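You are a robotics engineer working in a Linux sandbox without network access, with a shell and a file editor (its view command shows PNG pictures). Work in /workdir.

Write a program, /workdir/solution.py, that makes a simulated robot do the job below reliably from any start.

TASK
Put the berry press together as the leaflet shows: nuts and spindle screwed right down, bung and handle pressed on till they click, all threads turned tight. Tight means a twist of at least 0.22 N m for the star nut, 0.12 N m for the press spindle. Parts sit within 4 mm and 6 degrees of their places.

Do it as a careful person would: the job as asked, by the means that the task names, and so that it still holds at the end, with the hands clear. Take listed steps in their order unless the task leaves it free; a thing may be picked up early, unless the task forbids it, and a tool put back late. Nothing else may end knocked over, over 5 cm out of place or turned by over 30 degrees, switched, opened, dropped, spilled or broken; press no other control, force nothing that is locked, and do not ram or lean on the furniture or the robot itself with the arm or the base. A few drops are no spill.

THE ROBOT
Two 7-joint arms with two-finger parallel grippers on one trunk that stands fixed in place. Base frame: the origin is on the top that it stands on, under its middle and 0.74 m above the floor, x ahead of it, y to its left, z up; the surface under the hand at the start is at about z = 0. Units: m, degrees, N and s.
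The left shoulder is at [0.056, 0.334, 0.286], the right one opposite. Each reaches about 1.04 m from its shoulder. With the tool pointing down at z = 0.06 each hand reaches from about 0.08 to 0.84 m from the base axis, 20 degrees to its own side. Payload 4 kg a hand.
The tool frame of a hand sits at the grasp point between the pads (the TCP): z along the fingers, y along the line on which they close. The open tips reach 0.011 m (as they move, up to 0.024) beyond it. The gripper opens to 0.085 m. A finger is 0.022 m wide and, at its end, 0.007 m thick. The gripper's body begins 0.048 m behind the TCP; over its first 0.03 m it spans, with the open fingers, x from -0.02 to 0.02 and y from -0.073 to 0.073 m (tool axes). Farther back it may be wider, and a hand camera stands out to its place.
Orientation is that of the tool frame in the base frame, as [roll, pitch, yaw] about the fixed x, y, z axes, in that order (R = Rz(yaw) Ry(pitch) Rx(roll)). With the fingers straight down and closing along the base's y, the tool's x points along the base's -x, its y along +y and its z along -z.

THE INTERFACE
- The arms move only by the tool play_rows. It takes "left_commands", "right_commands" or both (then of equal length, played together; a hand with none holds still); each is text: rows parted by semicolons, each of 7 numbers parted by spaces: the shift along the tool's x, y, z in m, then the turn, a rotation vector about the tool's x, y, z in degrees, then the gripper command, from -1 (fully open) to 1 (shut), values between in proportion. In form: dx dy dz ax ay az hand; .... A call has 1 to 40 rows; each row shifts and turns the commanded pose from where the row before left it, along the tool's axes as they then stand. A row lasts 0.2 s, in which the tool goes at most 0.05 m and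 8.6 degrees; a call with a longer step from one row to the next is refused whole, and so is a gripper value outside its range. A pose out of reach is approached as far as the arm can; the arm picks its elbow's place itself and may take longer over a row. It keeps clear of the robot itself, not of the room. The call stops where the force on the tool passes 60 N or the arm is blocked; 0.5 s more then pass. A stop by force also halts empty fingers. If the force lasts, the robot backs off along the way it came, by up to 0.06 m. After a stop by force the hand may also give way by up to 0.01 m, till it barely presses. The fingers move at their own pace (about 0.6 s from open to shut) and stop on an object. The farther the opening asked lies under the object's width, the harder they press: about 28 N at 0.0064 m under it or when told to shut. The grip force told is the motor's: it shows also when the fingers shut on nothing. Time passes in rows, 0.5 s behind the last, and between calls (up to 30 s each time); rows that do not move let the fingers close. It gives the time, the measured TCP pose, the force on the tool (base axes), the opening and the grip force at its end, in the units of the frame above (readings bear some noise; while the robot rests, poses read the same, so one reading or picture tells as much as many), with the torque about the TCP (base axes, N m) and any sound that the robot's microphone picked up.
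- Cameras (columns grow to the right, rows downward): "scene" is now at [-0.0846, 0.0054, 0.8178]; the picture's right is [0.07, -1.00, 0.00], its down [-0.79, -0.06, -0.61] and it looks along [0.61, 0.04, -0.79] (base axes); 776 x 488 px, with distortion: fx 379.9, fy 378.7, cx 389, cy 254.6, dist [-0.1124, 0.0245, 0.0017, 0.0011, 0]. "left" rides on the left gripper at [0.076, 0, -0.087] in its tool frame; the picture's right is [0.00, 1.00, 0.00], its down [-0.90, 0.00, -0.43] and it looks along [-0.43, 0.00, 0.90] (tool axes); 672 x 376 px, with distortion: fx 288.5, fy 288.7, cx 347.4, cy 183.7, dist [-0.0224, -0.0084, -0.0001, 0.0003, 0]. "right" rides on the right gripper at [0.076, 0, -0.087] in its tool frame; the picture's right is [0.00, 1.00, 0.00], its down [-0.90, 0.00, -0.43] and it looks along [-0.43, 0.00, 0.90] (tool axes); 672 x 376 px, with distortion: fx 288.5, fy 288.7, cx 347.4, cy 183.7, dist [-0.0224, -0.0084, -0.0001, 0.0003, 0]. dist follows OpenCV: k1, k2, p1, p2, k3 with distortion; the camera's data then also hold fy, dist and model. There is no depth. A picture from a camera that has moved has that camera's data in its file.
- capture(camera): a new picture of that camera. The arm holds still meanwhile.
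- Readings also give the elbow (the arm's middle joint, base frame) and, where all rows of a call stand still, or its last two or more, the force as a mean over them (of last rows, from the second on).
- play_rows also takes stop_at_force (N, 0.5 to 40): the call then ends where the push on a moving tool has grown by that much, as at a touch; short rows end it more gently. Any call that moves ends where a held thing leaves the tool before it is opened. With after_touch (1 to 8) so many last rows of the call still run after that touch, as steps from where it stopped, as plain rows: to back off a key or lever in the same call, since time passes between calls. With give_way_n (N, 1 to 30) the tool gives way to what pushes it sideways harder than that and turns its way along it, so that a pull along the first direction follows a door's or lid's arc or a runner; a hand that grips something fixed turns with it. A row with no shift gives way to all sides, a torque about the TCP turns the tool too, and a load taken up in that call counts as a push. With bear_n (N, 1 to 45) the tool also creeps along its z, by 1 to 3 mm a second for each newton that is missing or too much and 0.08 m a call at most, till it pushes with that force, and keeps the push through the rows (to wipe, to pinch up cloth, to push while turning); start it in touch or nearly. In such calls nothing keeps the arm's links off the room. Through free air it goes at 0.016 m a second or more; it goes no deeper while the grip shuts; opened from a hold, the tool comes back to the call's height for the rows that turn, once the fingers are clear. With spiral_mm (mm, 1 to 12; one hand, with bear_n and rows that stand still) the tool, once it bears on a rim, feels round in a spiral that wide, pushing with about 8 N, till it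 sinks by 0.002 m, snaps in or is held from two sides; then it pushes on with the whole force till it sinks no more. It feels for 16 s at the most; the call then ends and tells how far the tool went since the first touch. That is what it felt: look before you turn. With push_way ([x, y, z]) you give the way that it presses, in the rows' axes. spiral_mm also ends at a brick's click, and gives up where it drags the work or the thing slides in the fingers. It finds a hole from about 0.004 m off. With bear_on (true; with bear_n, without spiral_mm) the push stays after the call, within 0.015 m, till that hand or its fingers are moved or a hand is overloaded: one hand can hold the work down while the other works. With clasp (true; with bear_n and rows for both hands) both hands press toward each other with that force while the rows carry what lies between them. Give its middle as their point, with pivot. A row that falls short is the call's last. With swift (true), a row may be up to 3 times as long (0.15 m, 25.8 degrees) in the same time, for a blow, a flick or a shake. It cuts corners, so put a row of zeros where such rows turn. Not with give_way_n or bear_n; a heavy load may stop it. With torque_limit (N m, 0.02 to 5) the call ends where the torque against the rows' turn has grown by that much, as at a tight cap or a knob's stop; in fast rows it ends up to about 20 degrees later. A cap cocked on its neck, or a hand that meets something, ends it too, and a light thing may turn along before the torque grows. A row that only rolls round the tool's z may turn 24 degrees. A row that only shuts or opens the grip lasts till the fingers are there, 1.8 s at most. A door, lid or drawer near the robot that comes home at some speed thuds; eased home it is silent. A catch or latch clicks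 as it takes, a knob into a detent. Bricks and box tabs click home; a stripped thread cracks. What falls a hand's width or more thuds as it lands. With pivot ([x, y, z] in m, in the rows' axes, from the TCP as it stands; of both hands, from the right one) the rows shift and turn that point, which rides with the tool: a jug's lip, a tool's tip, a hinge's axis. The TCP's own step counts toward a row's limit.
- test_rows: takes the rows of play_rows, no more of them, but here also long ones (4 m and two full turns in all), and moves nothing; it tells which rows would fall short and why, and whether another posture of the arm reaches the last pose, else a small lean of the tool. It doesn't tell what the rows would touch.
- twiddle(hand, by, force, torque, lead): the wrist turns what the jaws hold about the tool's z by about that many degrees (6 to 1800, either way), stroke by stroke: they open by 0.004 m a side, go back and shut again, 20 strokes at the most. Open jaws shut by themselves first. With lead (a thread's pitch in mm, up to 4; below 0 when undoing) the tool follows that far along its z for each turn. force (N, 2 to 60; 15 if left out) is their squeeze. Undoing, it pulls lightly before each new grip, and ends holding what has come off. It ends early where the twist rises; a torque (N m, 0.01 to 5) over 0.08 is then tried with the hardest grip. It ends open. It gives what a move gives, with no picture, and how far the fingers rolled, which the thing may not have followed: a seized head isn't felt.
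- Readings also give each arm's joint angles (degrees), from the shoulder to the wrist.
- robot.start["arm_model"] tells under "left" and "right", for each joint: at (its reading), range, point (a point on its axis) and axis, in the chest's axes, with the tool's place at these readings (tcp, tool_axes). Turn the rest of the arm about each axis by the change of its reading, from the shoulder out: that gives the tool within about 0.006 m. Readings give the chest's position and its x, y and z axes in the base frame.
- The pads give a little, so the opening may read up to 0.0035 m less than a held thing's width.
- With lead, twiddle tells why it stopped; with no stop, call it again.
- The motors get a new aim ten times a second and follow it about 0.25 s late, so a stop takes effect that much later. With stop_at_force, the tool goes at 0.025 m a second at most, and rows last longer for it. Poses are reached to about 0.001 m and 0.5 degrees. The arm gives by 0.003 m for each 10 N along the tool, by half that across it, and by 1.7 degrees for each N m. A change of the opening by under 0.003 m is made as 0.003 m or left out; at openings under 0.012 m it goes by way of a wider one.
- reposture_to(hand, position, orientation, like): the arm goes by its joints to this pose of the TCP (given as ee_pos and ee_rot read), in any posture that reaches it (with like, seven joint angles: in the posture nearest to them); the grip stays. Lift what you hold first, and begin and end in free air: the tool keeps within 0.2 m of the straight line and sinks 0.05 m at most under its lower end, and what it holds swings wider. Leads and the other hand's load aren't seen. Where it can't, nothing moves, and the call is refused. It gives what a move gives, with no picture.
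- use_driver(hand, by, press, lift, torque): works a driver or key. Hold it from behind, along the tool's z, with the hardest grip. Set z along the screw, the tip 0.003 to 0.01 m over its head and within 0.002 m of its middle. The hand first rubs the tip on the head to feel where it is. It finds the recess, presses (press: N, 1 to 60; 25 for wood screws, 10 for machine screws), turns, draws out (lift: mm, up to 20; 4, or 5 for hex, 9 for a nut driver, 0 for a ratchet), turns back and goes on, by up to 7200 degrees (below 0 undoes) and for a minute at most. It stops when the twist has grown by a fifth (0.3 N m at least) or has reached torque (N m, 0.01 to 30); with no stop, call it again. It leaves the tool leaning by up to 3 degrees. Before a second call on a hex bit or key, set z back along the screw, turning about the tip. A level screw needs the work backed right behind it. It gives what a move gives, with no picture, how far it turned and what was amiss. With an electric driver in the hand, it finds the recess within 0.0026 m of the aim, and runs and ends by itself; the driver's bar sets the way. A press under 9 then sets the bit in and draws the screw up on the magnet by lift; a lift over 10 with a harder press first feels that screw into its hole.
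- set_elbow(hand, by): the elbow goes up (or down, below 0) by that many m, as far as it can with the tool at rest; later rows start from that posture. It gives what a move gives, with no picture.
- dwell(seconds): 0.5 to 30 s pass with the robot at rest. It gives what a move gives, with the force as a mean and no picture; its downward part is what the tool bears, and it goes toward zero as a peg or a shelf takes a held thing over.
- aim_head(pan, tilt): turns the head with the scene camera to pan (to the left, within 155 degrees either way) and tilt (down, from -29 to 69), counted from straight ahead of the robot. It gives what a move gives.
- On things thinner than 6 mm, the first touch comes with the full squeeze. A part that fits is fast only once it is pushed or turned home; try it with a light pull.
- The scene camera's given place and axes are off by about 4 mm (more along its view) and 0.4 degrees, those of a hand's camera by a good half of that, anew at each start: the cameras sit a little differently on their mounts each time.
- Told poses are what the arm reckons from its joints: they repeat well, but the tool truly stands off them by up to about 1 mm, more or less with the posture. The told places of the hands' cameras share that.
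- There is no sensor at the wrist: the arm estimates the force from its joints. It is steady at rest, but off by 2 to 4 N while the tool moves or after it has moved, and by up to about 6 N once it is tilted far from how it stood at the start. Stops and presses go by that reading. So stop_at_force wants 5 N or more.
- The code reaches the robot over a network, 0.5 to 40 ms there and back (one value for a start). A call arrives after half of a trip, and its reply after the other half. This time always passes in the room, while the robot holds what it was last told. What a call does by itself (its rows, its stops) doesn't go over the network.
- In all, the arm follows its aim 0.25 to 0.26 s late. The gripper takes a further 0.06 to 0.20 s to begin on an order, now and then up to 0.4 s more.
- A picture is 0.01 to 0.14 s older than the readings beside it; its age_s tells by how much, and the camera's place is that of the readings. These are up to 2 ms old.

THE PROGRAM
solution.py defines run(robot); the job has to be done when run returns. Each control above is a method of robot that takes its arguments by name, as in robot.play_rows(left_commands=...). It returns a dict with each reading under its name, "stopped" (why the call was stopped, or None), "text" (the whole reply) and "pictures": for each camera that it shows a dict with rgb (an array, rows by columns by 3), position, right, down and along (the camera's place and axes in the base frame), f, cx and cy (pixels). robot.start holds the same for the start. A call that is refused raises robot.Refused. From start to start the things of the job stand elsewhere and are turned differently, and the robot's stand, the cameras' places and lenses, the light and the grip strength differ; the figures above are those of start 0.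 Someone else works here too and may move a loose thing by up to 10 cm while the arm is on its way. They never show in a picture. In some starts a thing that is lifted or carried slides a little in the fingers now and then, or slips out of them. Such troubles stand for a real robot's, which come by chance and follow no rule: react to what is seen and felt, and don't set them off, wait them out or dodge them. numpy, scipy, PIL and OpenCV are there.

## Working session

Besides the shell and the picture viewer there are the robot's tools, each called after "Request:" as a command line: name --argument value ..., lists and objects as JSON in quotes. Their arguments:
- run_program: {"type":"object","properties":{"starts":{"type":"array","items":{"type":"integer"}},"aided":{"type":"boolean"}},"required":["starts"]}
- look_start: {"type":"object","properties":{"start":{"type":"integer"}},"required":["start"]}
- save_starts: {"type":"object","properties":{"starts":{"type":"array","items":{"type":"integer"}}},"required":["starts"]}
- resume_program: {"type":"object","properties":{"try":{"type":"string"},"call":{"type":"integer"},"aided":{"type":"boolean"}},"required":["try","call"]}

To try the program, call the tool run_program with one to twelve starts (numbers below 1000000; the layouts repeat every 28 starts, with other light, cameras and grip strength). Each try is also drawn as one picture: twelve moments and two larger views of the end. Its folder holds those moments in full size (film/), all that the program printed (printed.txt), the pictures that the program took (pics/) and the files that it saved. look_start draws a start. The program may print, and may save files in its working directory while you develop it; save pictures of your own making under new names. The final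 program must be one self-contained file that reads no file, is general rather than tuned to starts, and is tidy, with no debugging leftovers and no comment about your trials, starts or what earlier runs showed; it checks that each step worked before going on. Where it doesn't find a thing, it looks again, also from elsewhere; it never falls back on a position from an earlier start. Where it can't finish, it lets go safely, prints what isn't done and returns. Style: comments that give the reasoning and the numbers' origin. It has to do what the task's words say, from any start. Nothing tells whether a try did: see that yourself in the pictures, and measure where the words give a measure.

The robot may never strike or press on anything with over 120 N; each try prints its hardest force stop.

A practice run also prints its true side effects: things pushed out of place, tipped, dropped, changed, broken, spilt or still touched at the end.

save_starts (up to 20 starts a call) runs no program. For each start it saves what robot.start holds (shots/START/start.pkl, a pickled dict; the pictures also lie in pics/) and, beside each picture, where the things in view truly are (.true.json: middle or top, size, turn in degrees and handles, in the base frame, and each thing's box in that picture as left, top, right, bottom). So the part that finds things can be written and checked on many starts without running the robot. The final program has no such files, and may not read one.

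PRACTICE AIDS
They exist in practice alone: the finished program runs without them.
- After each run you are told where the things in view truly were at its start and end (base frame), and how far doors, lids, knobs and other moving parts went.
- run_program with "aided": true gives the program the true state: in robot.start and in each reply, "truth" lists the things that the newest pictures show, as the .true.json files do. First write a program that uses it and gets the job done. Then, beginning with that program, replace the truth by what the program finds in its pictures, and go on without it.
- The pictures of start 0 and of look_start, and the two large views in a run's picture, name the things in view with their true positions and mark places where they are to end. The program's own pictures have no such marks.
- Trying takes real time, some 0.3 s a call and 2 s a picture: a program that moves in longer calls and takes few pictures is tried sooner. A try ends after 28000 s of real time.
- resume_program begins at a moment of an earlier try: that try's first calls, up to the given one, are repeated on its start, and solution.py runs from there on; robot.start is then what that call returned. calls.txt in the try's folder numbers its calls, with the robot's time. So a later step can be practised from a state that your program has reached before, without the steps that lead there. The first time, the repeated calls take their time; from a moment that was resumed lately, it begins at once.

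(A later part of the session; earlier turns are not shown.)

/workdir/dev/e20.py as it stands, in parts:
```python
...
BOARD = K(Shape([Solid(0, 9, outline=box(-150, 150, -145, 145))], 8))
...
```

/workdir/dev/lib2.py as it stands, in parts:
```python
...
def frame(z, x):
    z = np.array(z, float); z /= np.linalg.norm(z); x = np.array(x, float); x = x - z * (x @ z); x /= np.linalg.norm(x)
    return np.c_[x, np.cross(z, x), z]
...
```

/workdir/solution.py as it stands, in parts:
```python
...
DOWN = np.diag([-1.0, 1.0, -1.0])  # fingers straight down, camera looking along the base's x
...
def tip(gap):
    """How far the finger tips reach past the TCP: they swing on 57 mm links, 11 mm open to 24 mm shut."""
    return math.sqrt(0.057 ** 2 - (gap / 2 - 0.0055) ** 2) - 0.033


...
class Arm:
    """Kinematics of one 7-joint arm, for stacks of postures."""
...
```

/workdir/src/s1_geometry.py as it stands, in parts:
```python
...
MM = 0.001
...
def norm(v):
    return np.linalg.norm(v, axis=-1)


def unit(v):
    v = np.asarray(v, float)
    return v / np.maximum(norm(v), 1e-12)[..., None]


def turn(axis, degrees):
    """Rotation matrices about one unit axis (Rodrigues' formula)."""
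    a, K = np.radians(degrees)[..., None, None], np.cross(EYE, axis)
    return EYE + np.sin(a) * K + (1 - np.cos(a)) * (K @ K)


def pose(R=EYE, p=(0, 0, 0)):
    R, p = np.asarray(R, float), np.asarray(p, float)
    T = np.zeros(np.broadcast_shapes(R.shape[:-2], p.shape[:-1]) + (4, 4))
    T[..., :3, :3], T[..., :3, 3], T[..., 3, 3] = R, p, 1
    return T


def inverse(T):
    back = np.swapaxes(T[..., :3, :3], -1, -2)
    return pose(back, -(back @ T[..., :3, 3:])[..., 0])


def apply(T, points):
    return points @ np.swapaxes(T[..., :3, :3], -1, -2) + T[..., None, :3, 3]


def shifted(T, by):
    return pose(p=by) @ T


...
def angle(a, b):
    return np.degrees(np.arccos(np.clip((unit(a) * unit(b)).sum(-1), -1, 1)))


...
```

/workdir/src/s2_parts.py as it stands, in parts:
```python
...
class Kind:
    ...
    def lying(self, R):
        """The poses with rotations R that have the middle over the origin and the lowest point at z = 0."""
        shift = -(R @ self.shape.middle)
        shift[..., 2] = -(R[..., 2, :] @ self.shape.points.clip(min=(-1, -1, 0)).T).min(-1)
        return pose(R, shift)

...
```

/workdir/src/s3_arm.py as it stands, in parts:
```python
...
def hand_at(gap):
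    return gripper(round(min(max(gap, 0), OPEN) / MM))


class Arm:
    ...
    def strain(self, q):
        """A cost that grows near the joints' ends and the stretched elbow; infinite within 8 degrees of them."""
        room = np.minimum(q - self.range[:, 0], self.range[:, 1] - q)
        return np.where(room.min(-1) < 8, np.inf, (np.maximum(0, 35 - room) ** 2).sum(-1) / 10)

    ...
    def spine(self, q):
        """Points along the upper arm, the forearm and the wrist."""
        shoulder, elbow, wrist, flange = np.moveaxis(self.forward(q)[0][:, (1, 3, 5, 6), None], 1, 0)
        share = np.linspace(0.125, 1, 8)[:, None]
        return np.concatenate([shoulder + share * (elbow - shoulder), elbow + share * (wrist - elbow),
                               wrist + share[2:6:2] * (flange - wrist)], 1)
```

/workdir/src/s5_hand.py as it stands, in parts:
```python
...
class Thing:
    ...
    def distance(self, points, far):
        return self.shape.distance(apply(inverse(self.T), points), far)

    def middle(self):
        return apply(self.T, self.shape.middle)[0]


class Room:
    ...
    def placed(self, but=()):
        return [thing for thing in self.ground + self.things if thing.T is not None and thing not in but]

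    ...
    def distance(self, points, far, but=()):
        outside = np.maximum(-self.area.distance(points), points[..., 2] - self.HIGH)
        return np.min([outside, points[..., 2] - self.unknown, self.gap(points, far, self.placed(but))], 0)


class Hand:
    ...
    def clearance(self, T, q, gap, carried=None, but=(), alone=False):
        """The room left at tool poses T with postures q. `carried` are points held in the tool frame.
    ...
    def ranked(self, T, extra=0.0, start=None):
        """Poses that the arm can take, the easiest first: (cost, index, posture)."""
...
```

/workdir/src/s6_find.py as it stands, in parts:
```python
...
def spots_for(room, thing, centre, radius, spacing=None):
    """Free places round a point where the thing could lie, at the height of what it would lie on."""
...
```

```bash
cd /workdir; df -h . | tail -1; du -sh runs; ls runs/020_start1/pics | head -5; cat runs/020_start1/pics/$(ls runs/020_start1/pics | grep json | sed -n 3p) | head -c 900; echo; head -c 600 runs/020_start1/calls.txt
cat > src/s7_plans.py <<'EOF'


# ---------------------------------------------------------------------------------------------------
# Planning. Costs are loose penalties on one scale: about 1 for each 4 degrees that the arm has to turn.

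SPARE = 0.016  # the fingers open this much wider than the part
HOVER = 0.07  # from this far back the hand's camera has the grasp point in the middle of its picture
SWEEP = np.array([HOVER, 0.045, 0.02, 0])
STROKE = np.arange(0, 121, 8)  # a screw's first turn, enough to catch its thread


def backed(T, by):
    """Tool poses drawn back along the fingers."""
    return T @ pose(p=np.multiply.outer(by, -Z))


def crowding(clearance):
    return 5 * np.maximum(0, 15 - clearance / MM)


class Grip:
    """A way to hold a part. T is the tool's pose in the part's frame. `contact` is a frame in the middle of the
    line that the pads touch, with its x along that line and its y along their closing."""

    def __init__(self, T, contact, width, cost):
        self.T, self.contact, self.width, self.cost = T, contact, width, cost
        self.tips = np.array(list(itertools.product((-0.011, 0.011), np.linspace(-1, 1, 4) * (width / 2 + 0.015), [tip(width)])))

    def fits(self, kind):
        """Whether the hand clears the rest of the part, coming in open and once it has closed."""
        for gap, T, least in ((self.width + 0.003, self.T, 0.0012), (self.width + SPARE, backed(self.T, SWEEP[1:]), 0.0025)):
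            points = apply(inverse(T), kind.shape.points)
            fingers, body = hand_at(gap)
            if fingers.distance(points, 0.005).min() < least or body.distance(points, 0.005).min() < 0.004:
                return False
        return True


@functools.lru_cache(None)
def grips_of(kind):
    """The grips on each of the kind's holds: from every 15 degrees, at each depth, on each stretch of 25 mm."""
    grips = []
    for a, b, way, width in kind.holds:
        line, along, width = np.linspace(a, b, round(math.dist(a, b)) + 1) * MM, unit(np.subtract(b, a)), width * MM
        places, depths, sides = np.array(list(itertools.product(range(0, len(line), 2), (3.5, 6, 9, 13), (0, -5, 5)))).T
        for closing, pitch in itertools.product((way, -way) if any(a[:2]) else (way,), range(0, 360, 15)):
            R = turn(closing, pitch) @ np.c_[np.cross(along, closing), closing, -along]
            T = pose(R, line[places.astype(int)] - np.c_[sides * MM, 0 * sides, tip(width) - depths * MM] @ R.T)
            on_pad = (apply(inverse(T), line) - Z * tip(width)) / MM
            touched = (np.abs(on_pad[..., 0]) <= 11) & (np.abs(on_pad[..., 2] + 18.7) <= 18.7)
            length = touched.sum(1)
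            middles, centred = touched @ line / length[:, None], (on_pad * touched[..., None]).sum(1) / length[:, None]
            # A good grip has a long contact, well inside the pad and near the part's middle.
            cost = (200 / length - 100 / centred[:, 2] - 0.6 * centred[:, 2] + 2 * np.abs(centred[:, 0])
                    + 0.3 * norm(middles - kind.shape.middle) / MM)
            kept = {}
            for i in np.argsort(cost):
                key = places[i] // 25, depths[i]
                if length[i] >= 9 and key not in kept and all(norm(T[i, :3, 3] - g.T[:3, 3]) > 1.5 * MM for g in kept.values()):
                    grip = Grip(T[i], pose(np.c_[along, closing, np.cross(along, closing)], middles[i]), width, cost[i])
                    if grip.fits(kind):
                        kept[key] = grip
            grips += kept.values()
    return grips


def seating(hand, part, hold, width):
    """The best way for a hand to fit a part that it holds so: (cost, the part's pose in the press, the posture
    over it), or None."""
    press, seats = part.press, part.seat @ part.kind.symmetries
    leans = angle((seats @ inverse(hold))[:, :3, 2], -Z)
    seats, leans = seats[leans < part.lean + 7], leans[leans < part.lean + 7]
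    rises = np.outer(np.r_[np.linspace(part.above(), 0.012, 4), 0], Z)
    found = []
    for cost, i, q in hand.ranked(shifted(press.T @ seats @ inverse(hold), rises[0]), 1.5 * leans) if len(seats) else []:
        if found and cost > min(f[0] for f in found):
            break
        path = shifted(press.T @ seats[i], rises)
        path = np.r_[path, path[-1] @ pose(turn(Z, -STROKE[5::5] * bool(part.lead)))] @ inverse(hold)
        postures = hand.along(q, path)
        if postures is not None:
            room = np.minimum(*(hand.clearance(path[:5], postures[:5], gap, alone=True) for gap in (width, width + SPARE)))
            if room.min() > 0.003:
                found.append((cost + crowding(room).mean() * 2 + hand.arm.strain(postures).max(), seats[i], q))
    return min(found, key=lambda f: f[0], default=None)


def leeway(first, first_width, second, second_width):
    """The least distance between two hands while one comes in open, and while the other then leaves open."""
    least = []
    for A, a, B, b in ((first, first_width, second, second_width), (second, second_width, first, first_width)):
        points = apply(inverse(A) @ backed(B, SWEEP[1:]), np.concatenate([s.points for s in hand_at(b + SPARE)]))
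        least += [shape.distance(points, 0.015).min() for shape in hand_at(a)]
    return min(least)


def takings(taker, part, held, width):
    """Up to 12 of the other hand's grips that suit the seat and leave room for a hand at `held`:
    (cost, the symmetry that the grip is turned by, grip)."""
    seatings = ((seating(taker, part, inverse(g.T), g.width), g) for g in grips_of(part.kind))
    symmetries, found = part.kind.symmetries[::3 if len(part.kind.spins) > 6 else 1], []
    for cost, grip in sorted(((s[0] + g.cost, g) for s, g in seatings if s), key=lambda f: f[0]):
        for symmetry in symmetries:
            if len(found) < 12 and angle(held[:3, 2], (symmetry @ grip.T)[:3, 2]) > 55:  # else the wrists collide
                room = leeway(held, width, symmetry @ grip.T, grip.width)
                found += [(cost + crowding(room), symmetry, grip)] if room > 0.003 else []
    return found


def handover(giver, part, hold, width):
    """The best way to pass a part to the other hand: (cost, the giver's pose and posture, the symmetry, the taker's
    grip and its posture as it hovers), or None."""
    taker, random = giver.other, np.random.default_rng(0)
    options = takings(taker, part, inverse(hold), width)
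    if not options:
        return None
    # They meet low and in front of the chest, but not over the press, where a fallen part is hard to get at.
    meetings = pose(Rotation.random(4000, random).as_matrix(), random.uniform((0.3, -0.3, 0.15), (0.7, 0.3, 0.34), (4000, 3)))
    meetings = meetings[meetings[:, 2, 2] < 0.2]
    over = norm((meetings[:, :3, 3] - part.press.T[:3, 3])[:, :2]) < 0.14
    costs, chosen, postures = map(np.array, zip(*giver.ranked(meetings, 60 * over + 150 * meetings[:, 2, 3])))
    meetings, pairs = meetings[chosen], []
    for cost, symmetry, grip in options:
        T = meetings @ hold @ symmetry @ grip.T
        usable = np.flatnonzero(T[:, 2, 2] < 0.2)
        for total, i, q in taker.ranked(backed(T[usable], HOVER), costs[usable] + cost)[:40]:
            pairs.append((total, meetings[usable[i]], postures[usable[i]], symmetry, grip, q))
    for pair in sorted(pairs, key=lambda p: p[0]):
        _, meeting, posture, symmetry, grip, q = pair
        leaving, coming = backed(meeting, SWEEP[::-1]), backed(meeting @ hold @ symmetry @ grip.T, SWEEP)
        left, came = giver.along(posture, leaving), taker.along(q, coming)
        if left is not None and came is not None and min(
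                giver.clearance(leaving, left, width, apply(hold, part.shape.points), [part], alone=True).min(),
                taker.clearance(coming, came, grip.width + SPARE, None, [part], alone=True).min(),
                giver.distance(taker.arm.spine(came), 0.1, (meeting, posture)).min() - Arm.RADIUS,
                taker.distance(giver.arm.spine(left), 0.1, (coming[-1], came[-1])).min() - Arm.RADIUS) > 0.02:
            return pair
    return None


def resting(hand, part, hold, width):
    """The best place on a board to set a part down, so that it can be taken anew from straight above:
    (cost, its pose there, the posture over it), or None."""
    room, kind = hand.room, part.kind
    spots = np.concatenate([np.zeros((0, 3))] + [spots_for(room, part, board.T[:3, 3], 0.15 - kind.shape.size / 2, 0.025)
                                                 for board in room.placed() if board.kind is BOARD])
    spots = spots[room.gap(spots + Z * 0.015, 1.0, room.placed([part, *room.ground])) > kind.shape.size / 2 + 0.025]
    if not len(spots):
        return None
    ease = np.min([h.arm.postures(pose(DOWN, spots + Z * 0.1))[1].min(1) for h in room.hands], 0)
    rests = kind.lying(turn(X, kind.rests[0])) @ kind.symmetries
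    rest = rests[(rests @ inverse(hold))[:, 2, 2].argmin()]
    poses = shifted(pose(turn(Z, range(0, 360, 20)))[:, None] @ rest, spots).reshape(-1, 4, 4)
    for cost, i, q in hand.ranked(shifted(poses, Z * HOVER) @ inverse(hold), np.tile(2 * ease, 18))[:200]:
        T = poses[i] @ inverse(hold)
        path = np.r_[shifted(T, np.outer(SWEEP, Z)), backed(T, SWEEP[::-1])]
        postures = hand.along(q, path)
        if postures is not None and approach(hand, part, path, postures, width) < 40:
            return cost, poses[i], q
    return None


def approach(hand, part, path, postures, width):
    """The cost of the other things' nearness to a hand on its way to a part; infinite if it would touch any."""
    if hand.clearance(path, postures, width + SPARE, None, [part], alone=True).min() < 0.0015:
        return np.inf
    room = hand.clearance(path, postures, width + SPARE, None, [part, *hand.room.ground[1:]], alone=True, table=False).min()
    return crowding(room) if room > 0.003 else np.inf


def picking(hands, part, sequels):
    """The best way to take a part up: (hand, symmetry, grip, posture as it hovers), or None.

    `sequels` lists what may follow (seating, handover, resting), each with a cost for the time and risk that it adds.
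    """
    grips, symmetries = grips_of(part.kind), part.kind.symmetries
    T = (part.T @ symmetries)[:, None] @ np.stack([g.T for g in grips])
    leans, room = angle(T[..., :3, 2], -Z), hands[0].room
    usable = (leans < 92) & (room.gap(apply(T, np.stack([g.tips for g in grips])), 0.01, room.placed([part])).min(-1) > 0.0015)
    which, T, options = np.argwhere(usable), T[usable], []
    costs = leans[usable] ** 2 / 50 + np.array([g.cost for g in grips])[which[:, 1]]
    for hand in hands if len(T) else []:
        # What has been tried before is less likely to work than something new.
        again = sum(40.0 * (np.einsum("nij,ij->n", T[:, :3, :3], R) > 2.8) for tried, R in part.tried if tried is hand)
        options += [(*option, hand) for option in hand.ranked(backed(T, HOVER), costs + again)]
    options.sort(key=lambda option: option[0])
    least, best = np.inf, None
    for penalty, sequel in sequels:
        onward = {}
        for cost, i, q, hand in options:
            grip = grips[which[i, 1]]
            if penalty + cost + 30 > least or sum(map(bool, onward.values())) > (8 if sequel is seating else 2):
                break
            if sequel is seating and (hand, grip) not in onward:
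                onward[hand, grip] = seating(hand, part, inverse(grip.T), grip.width)
            if onward.get((hand, grip), True) is None:
                continue
            path = np.r_[backed(T[i], SWEEP), shifted(T[i], np.outer((0.03, 0.06), Z))]
            postures = hand.along(q, path)
            cost += np.inf if postures is None else (
                approach(hand, part, path, postures, grip.width) + hand.arm.strain(postures).max())
            if penalty + cost + 30 < least:
                if (hand, grip) not in onward:
                    onward[hand, grip] = sequel(hand, part, inverse(grip.T), grip.width)
                if onward[hand, grip] and penalty + cost + onward[hand, grip][0] < least:
                    least, best = penalty + cost + onward[hand, grip][0], (hand, symmetries[which[i, 0]], grip, q)
    return best
EOF
```

```text
/dev/vda        252G  2.2G   79G   3% /
509M	runs
000_left.json
000_left.png
000_right.json
000_right.png
000_scene.json
{"position": [-0.0822, 0.0008, 0.821], "right": [0.0099, -1.0, 0.0], "down": [-0.7656, -0.0076, -0.6432], "along": [0.6432, 0.0064, -0.7657], "f": 461.0, "cx": 389.0, "cy": 254.6, "fy": 459.5, "dist": [-0.1124, 0.0245, 0.0017, 0.0011, 0], "model": "radial", "age_s": 0.027}
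1 4.1 s reposture_to
2 10.8 s reposture_to
3 12.2 s reposture_to
4 13.2 s dwell
5 13.2 s capture
6 17.4 s reposture_to
7 18.4 s dwell
8 18.4 s capture
9 27.1 s reposture_to
10 28.1 s dwell
11 28.1 s capture
12 30.4 s reposture_to
13 31.4 s dwell
14 31.5 s capture
15 37.9 s reposture_to
16 39.0 s dwell
17 39.0 s capture
18 45.3 s reposture_to
19 46.3 s dwell
20 46.3 s capture
21 50.2 s reposture_to
22 53.2 s reposture_to
23 54.2 s dwell
24 54.2 s capture
25 59.6 s reposture_to
26 60.6 s dwell
27 60.6 s capture
28 65.5 s reposture_to
29 66.6 s dwell
30 66.6 s capture
31 69.8 s reposture_to
32 70
```

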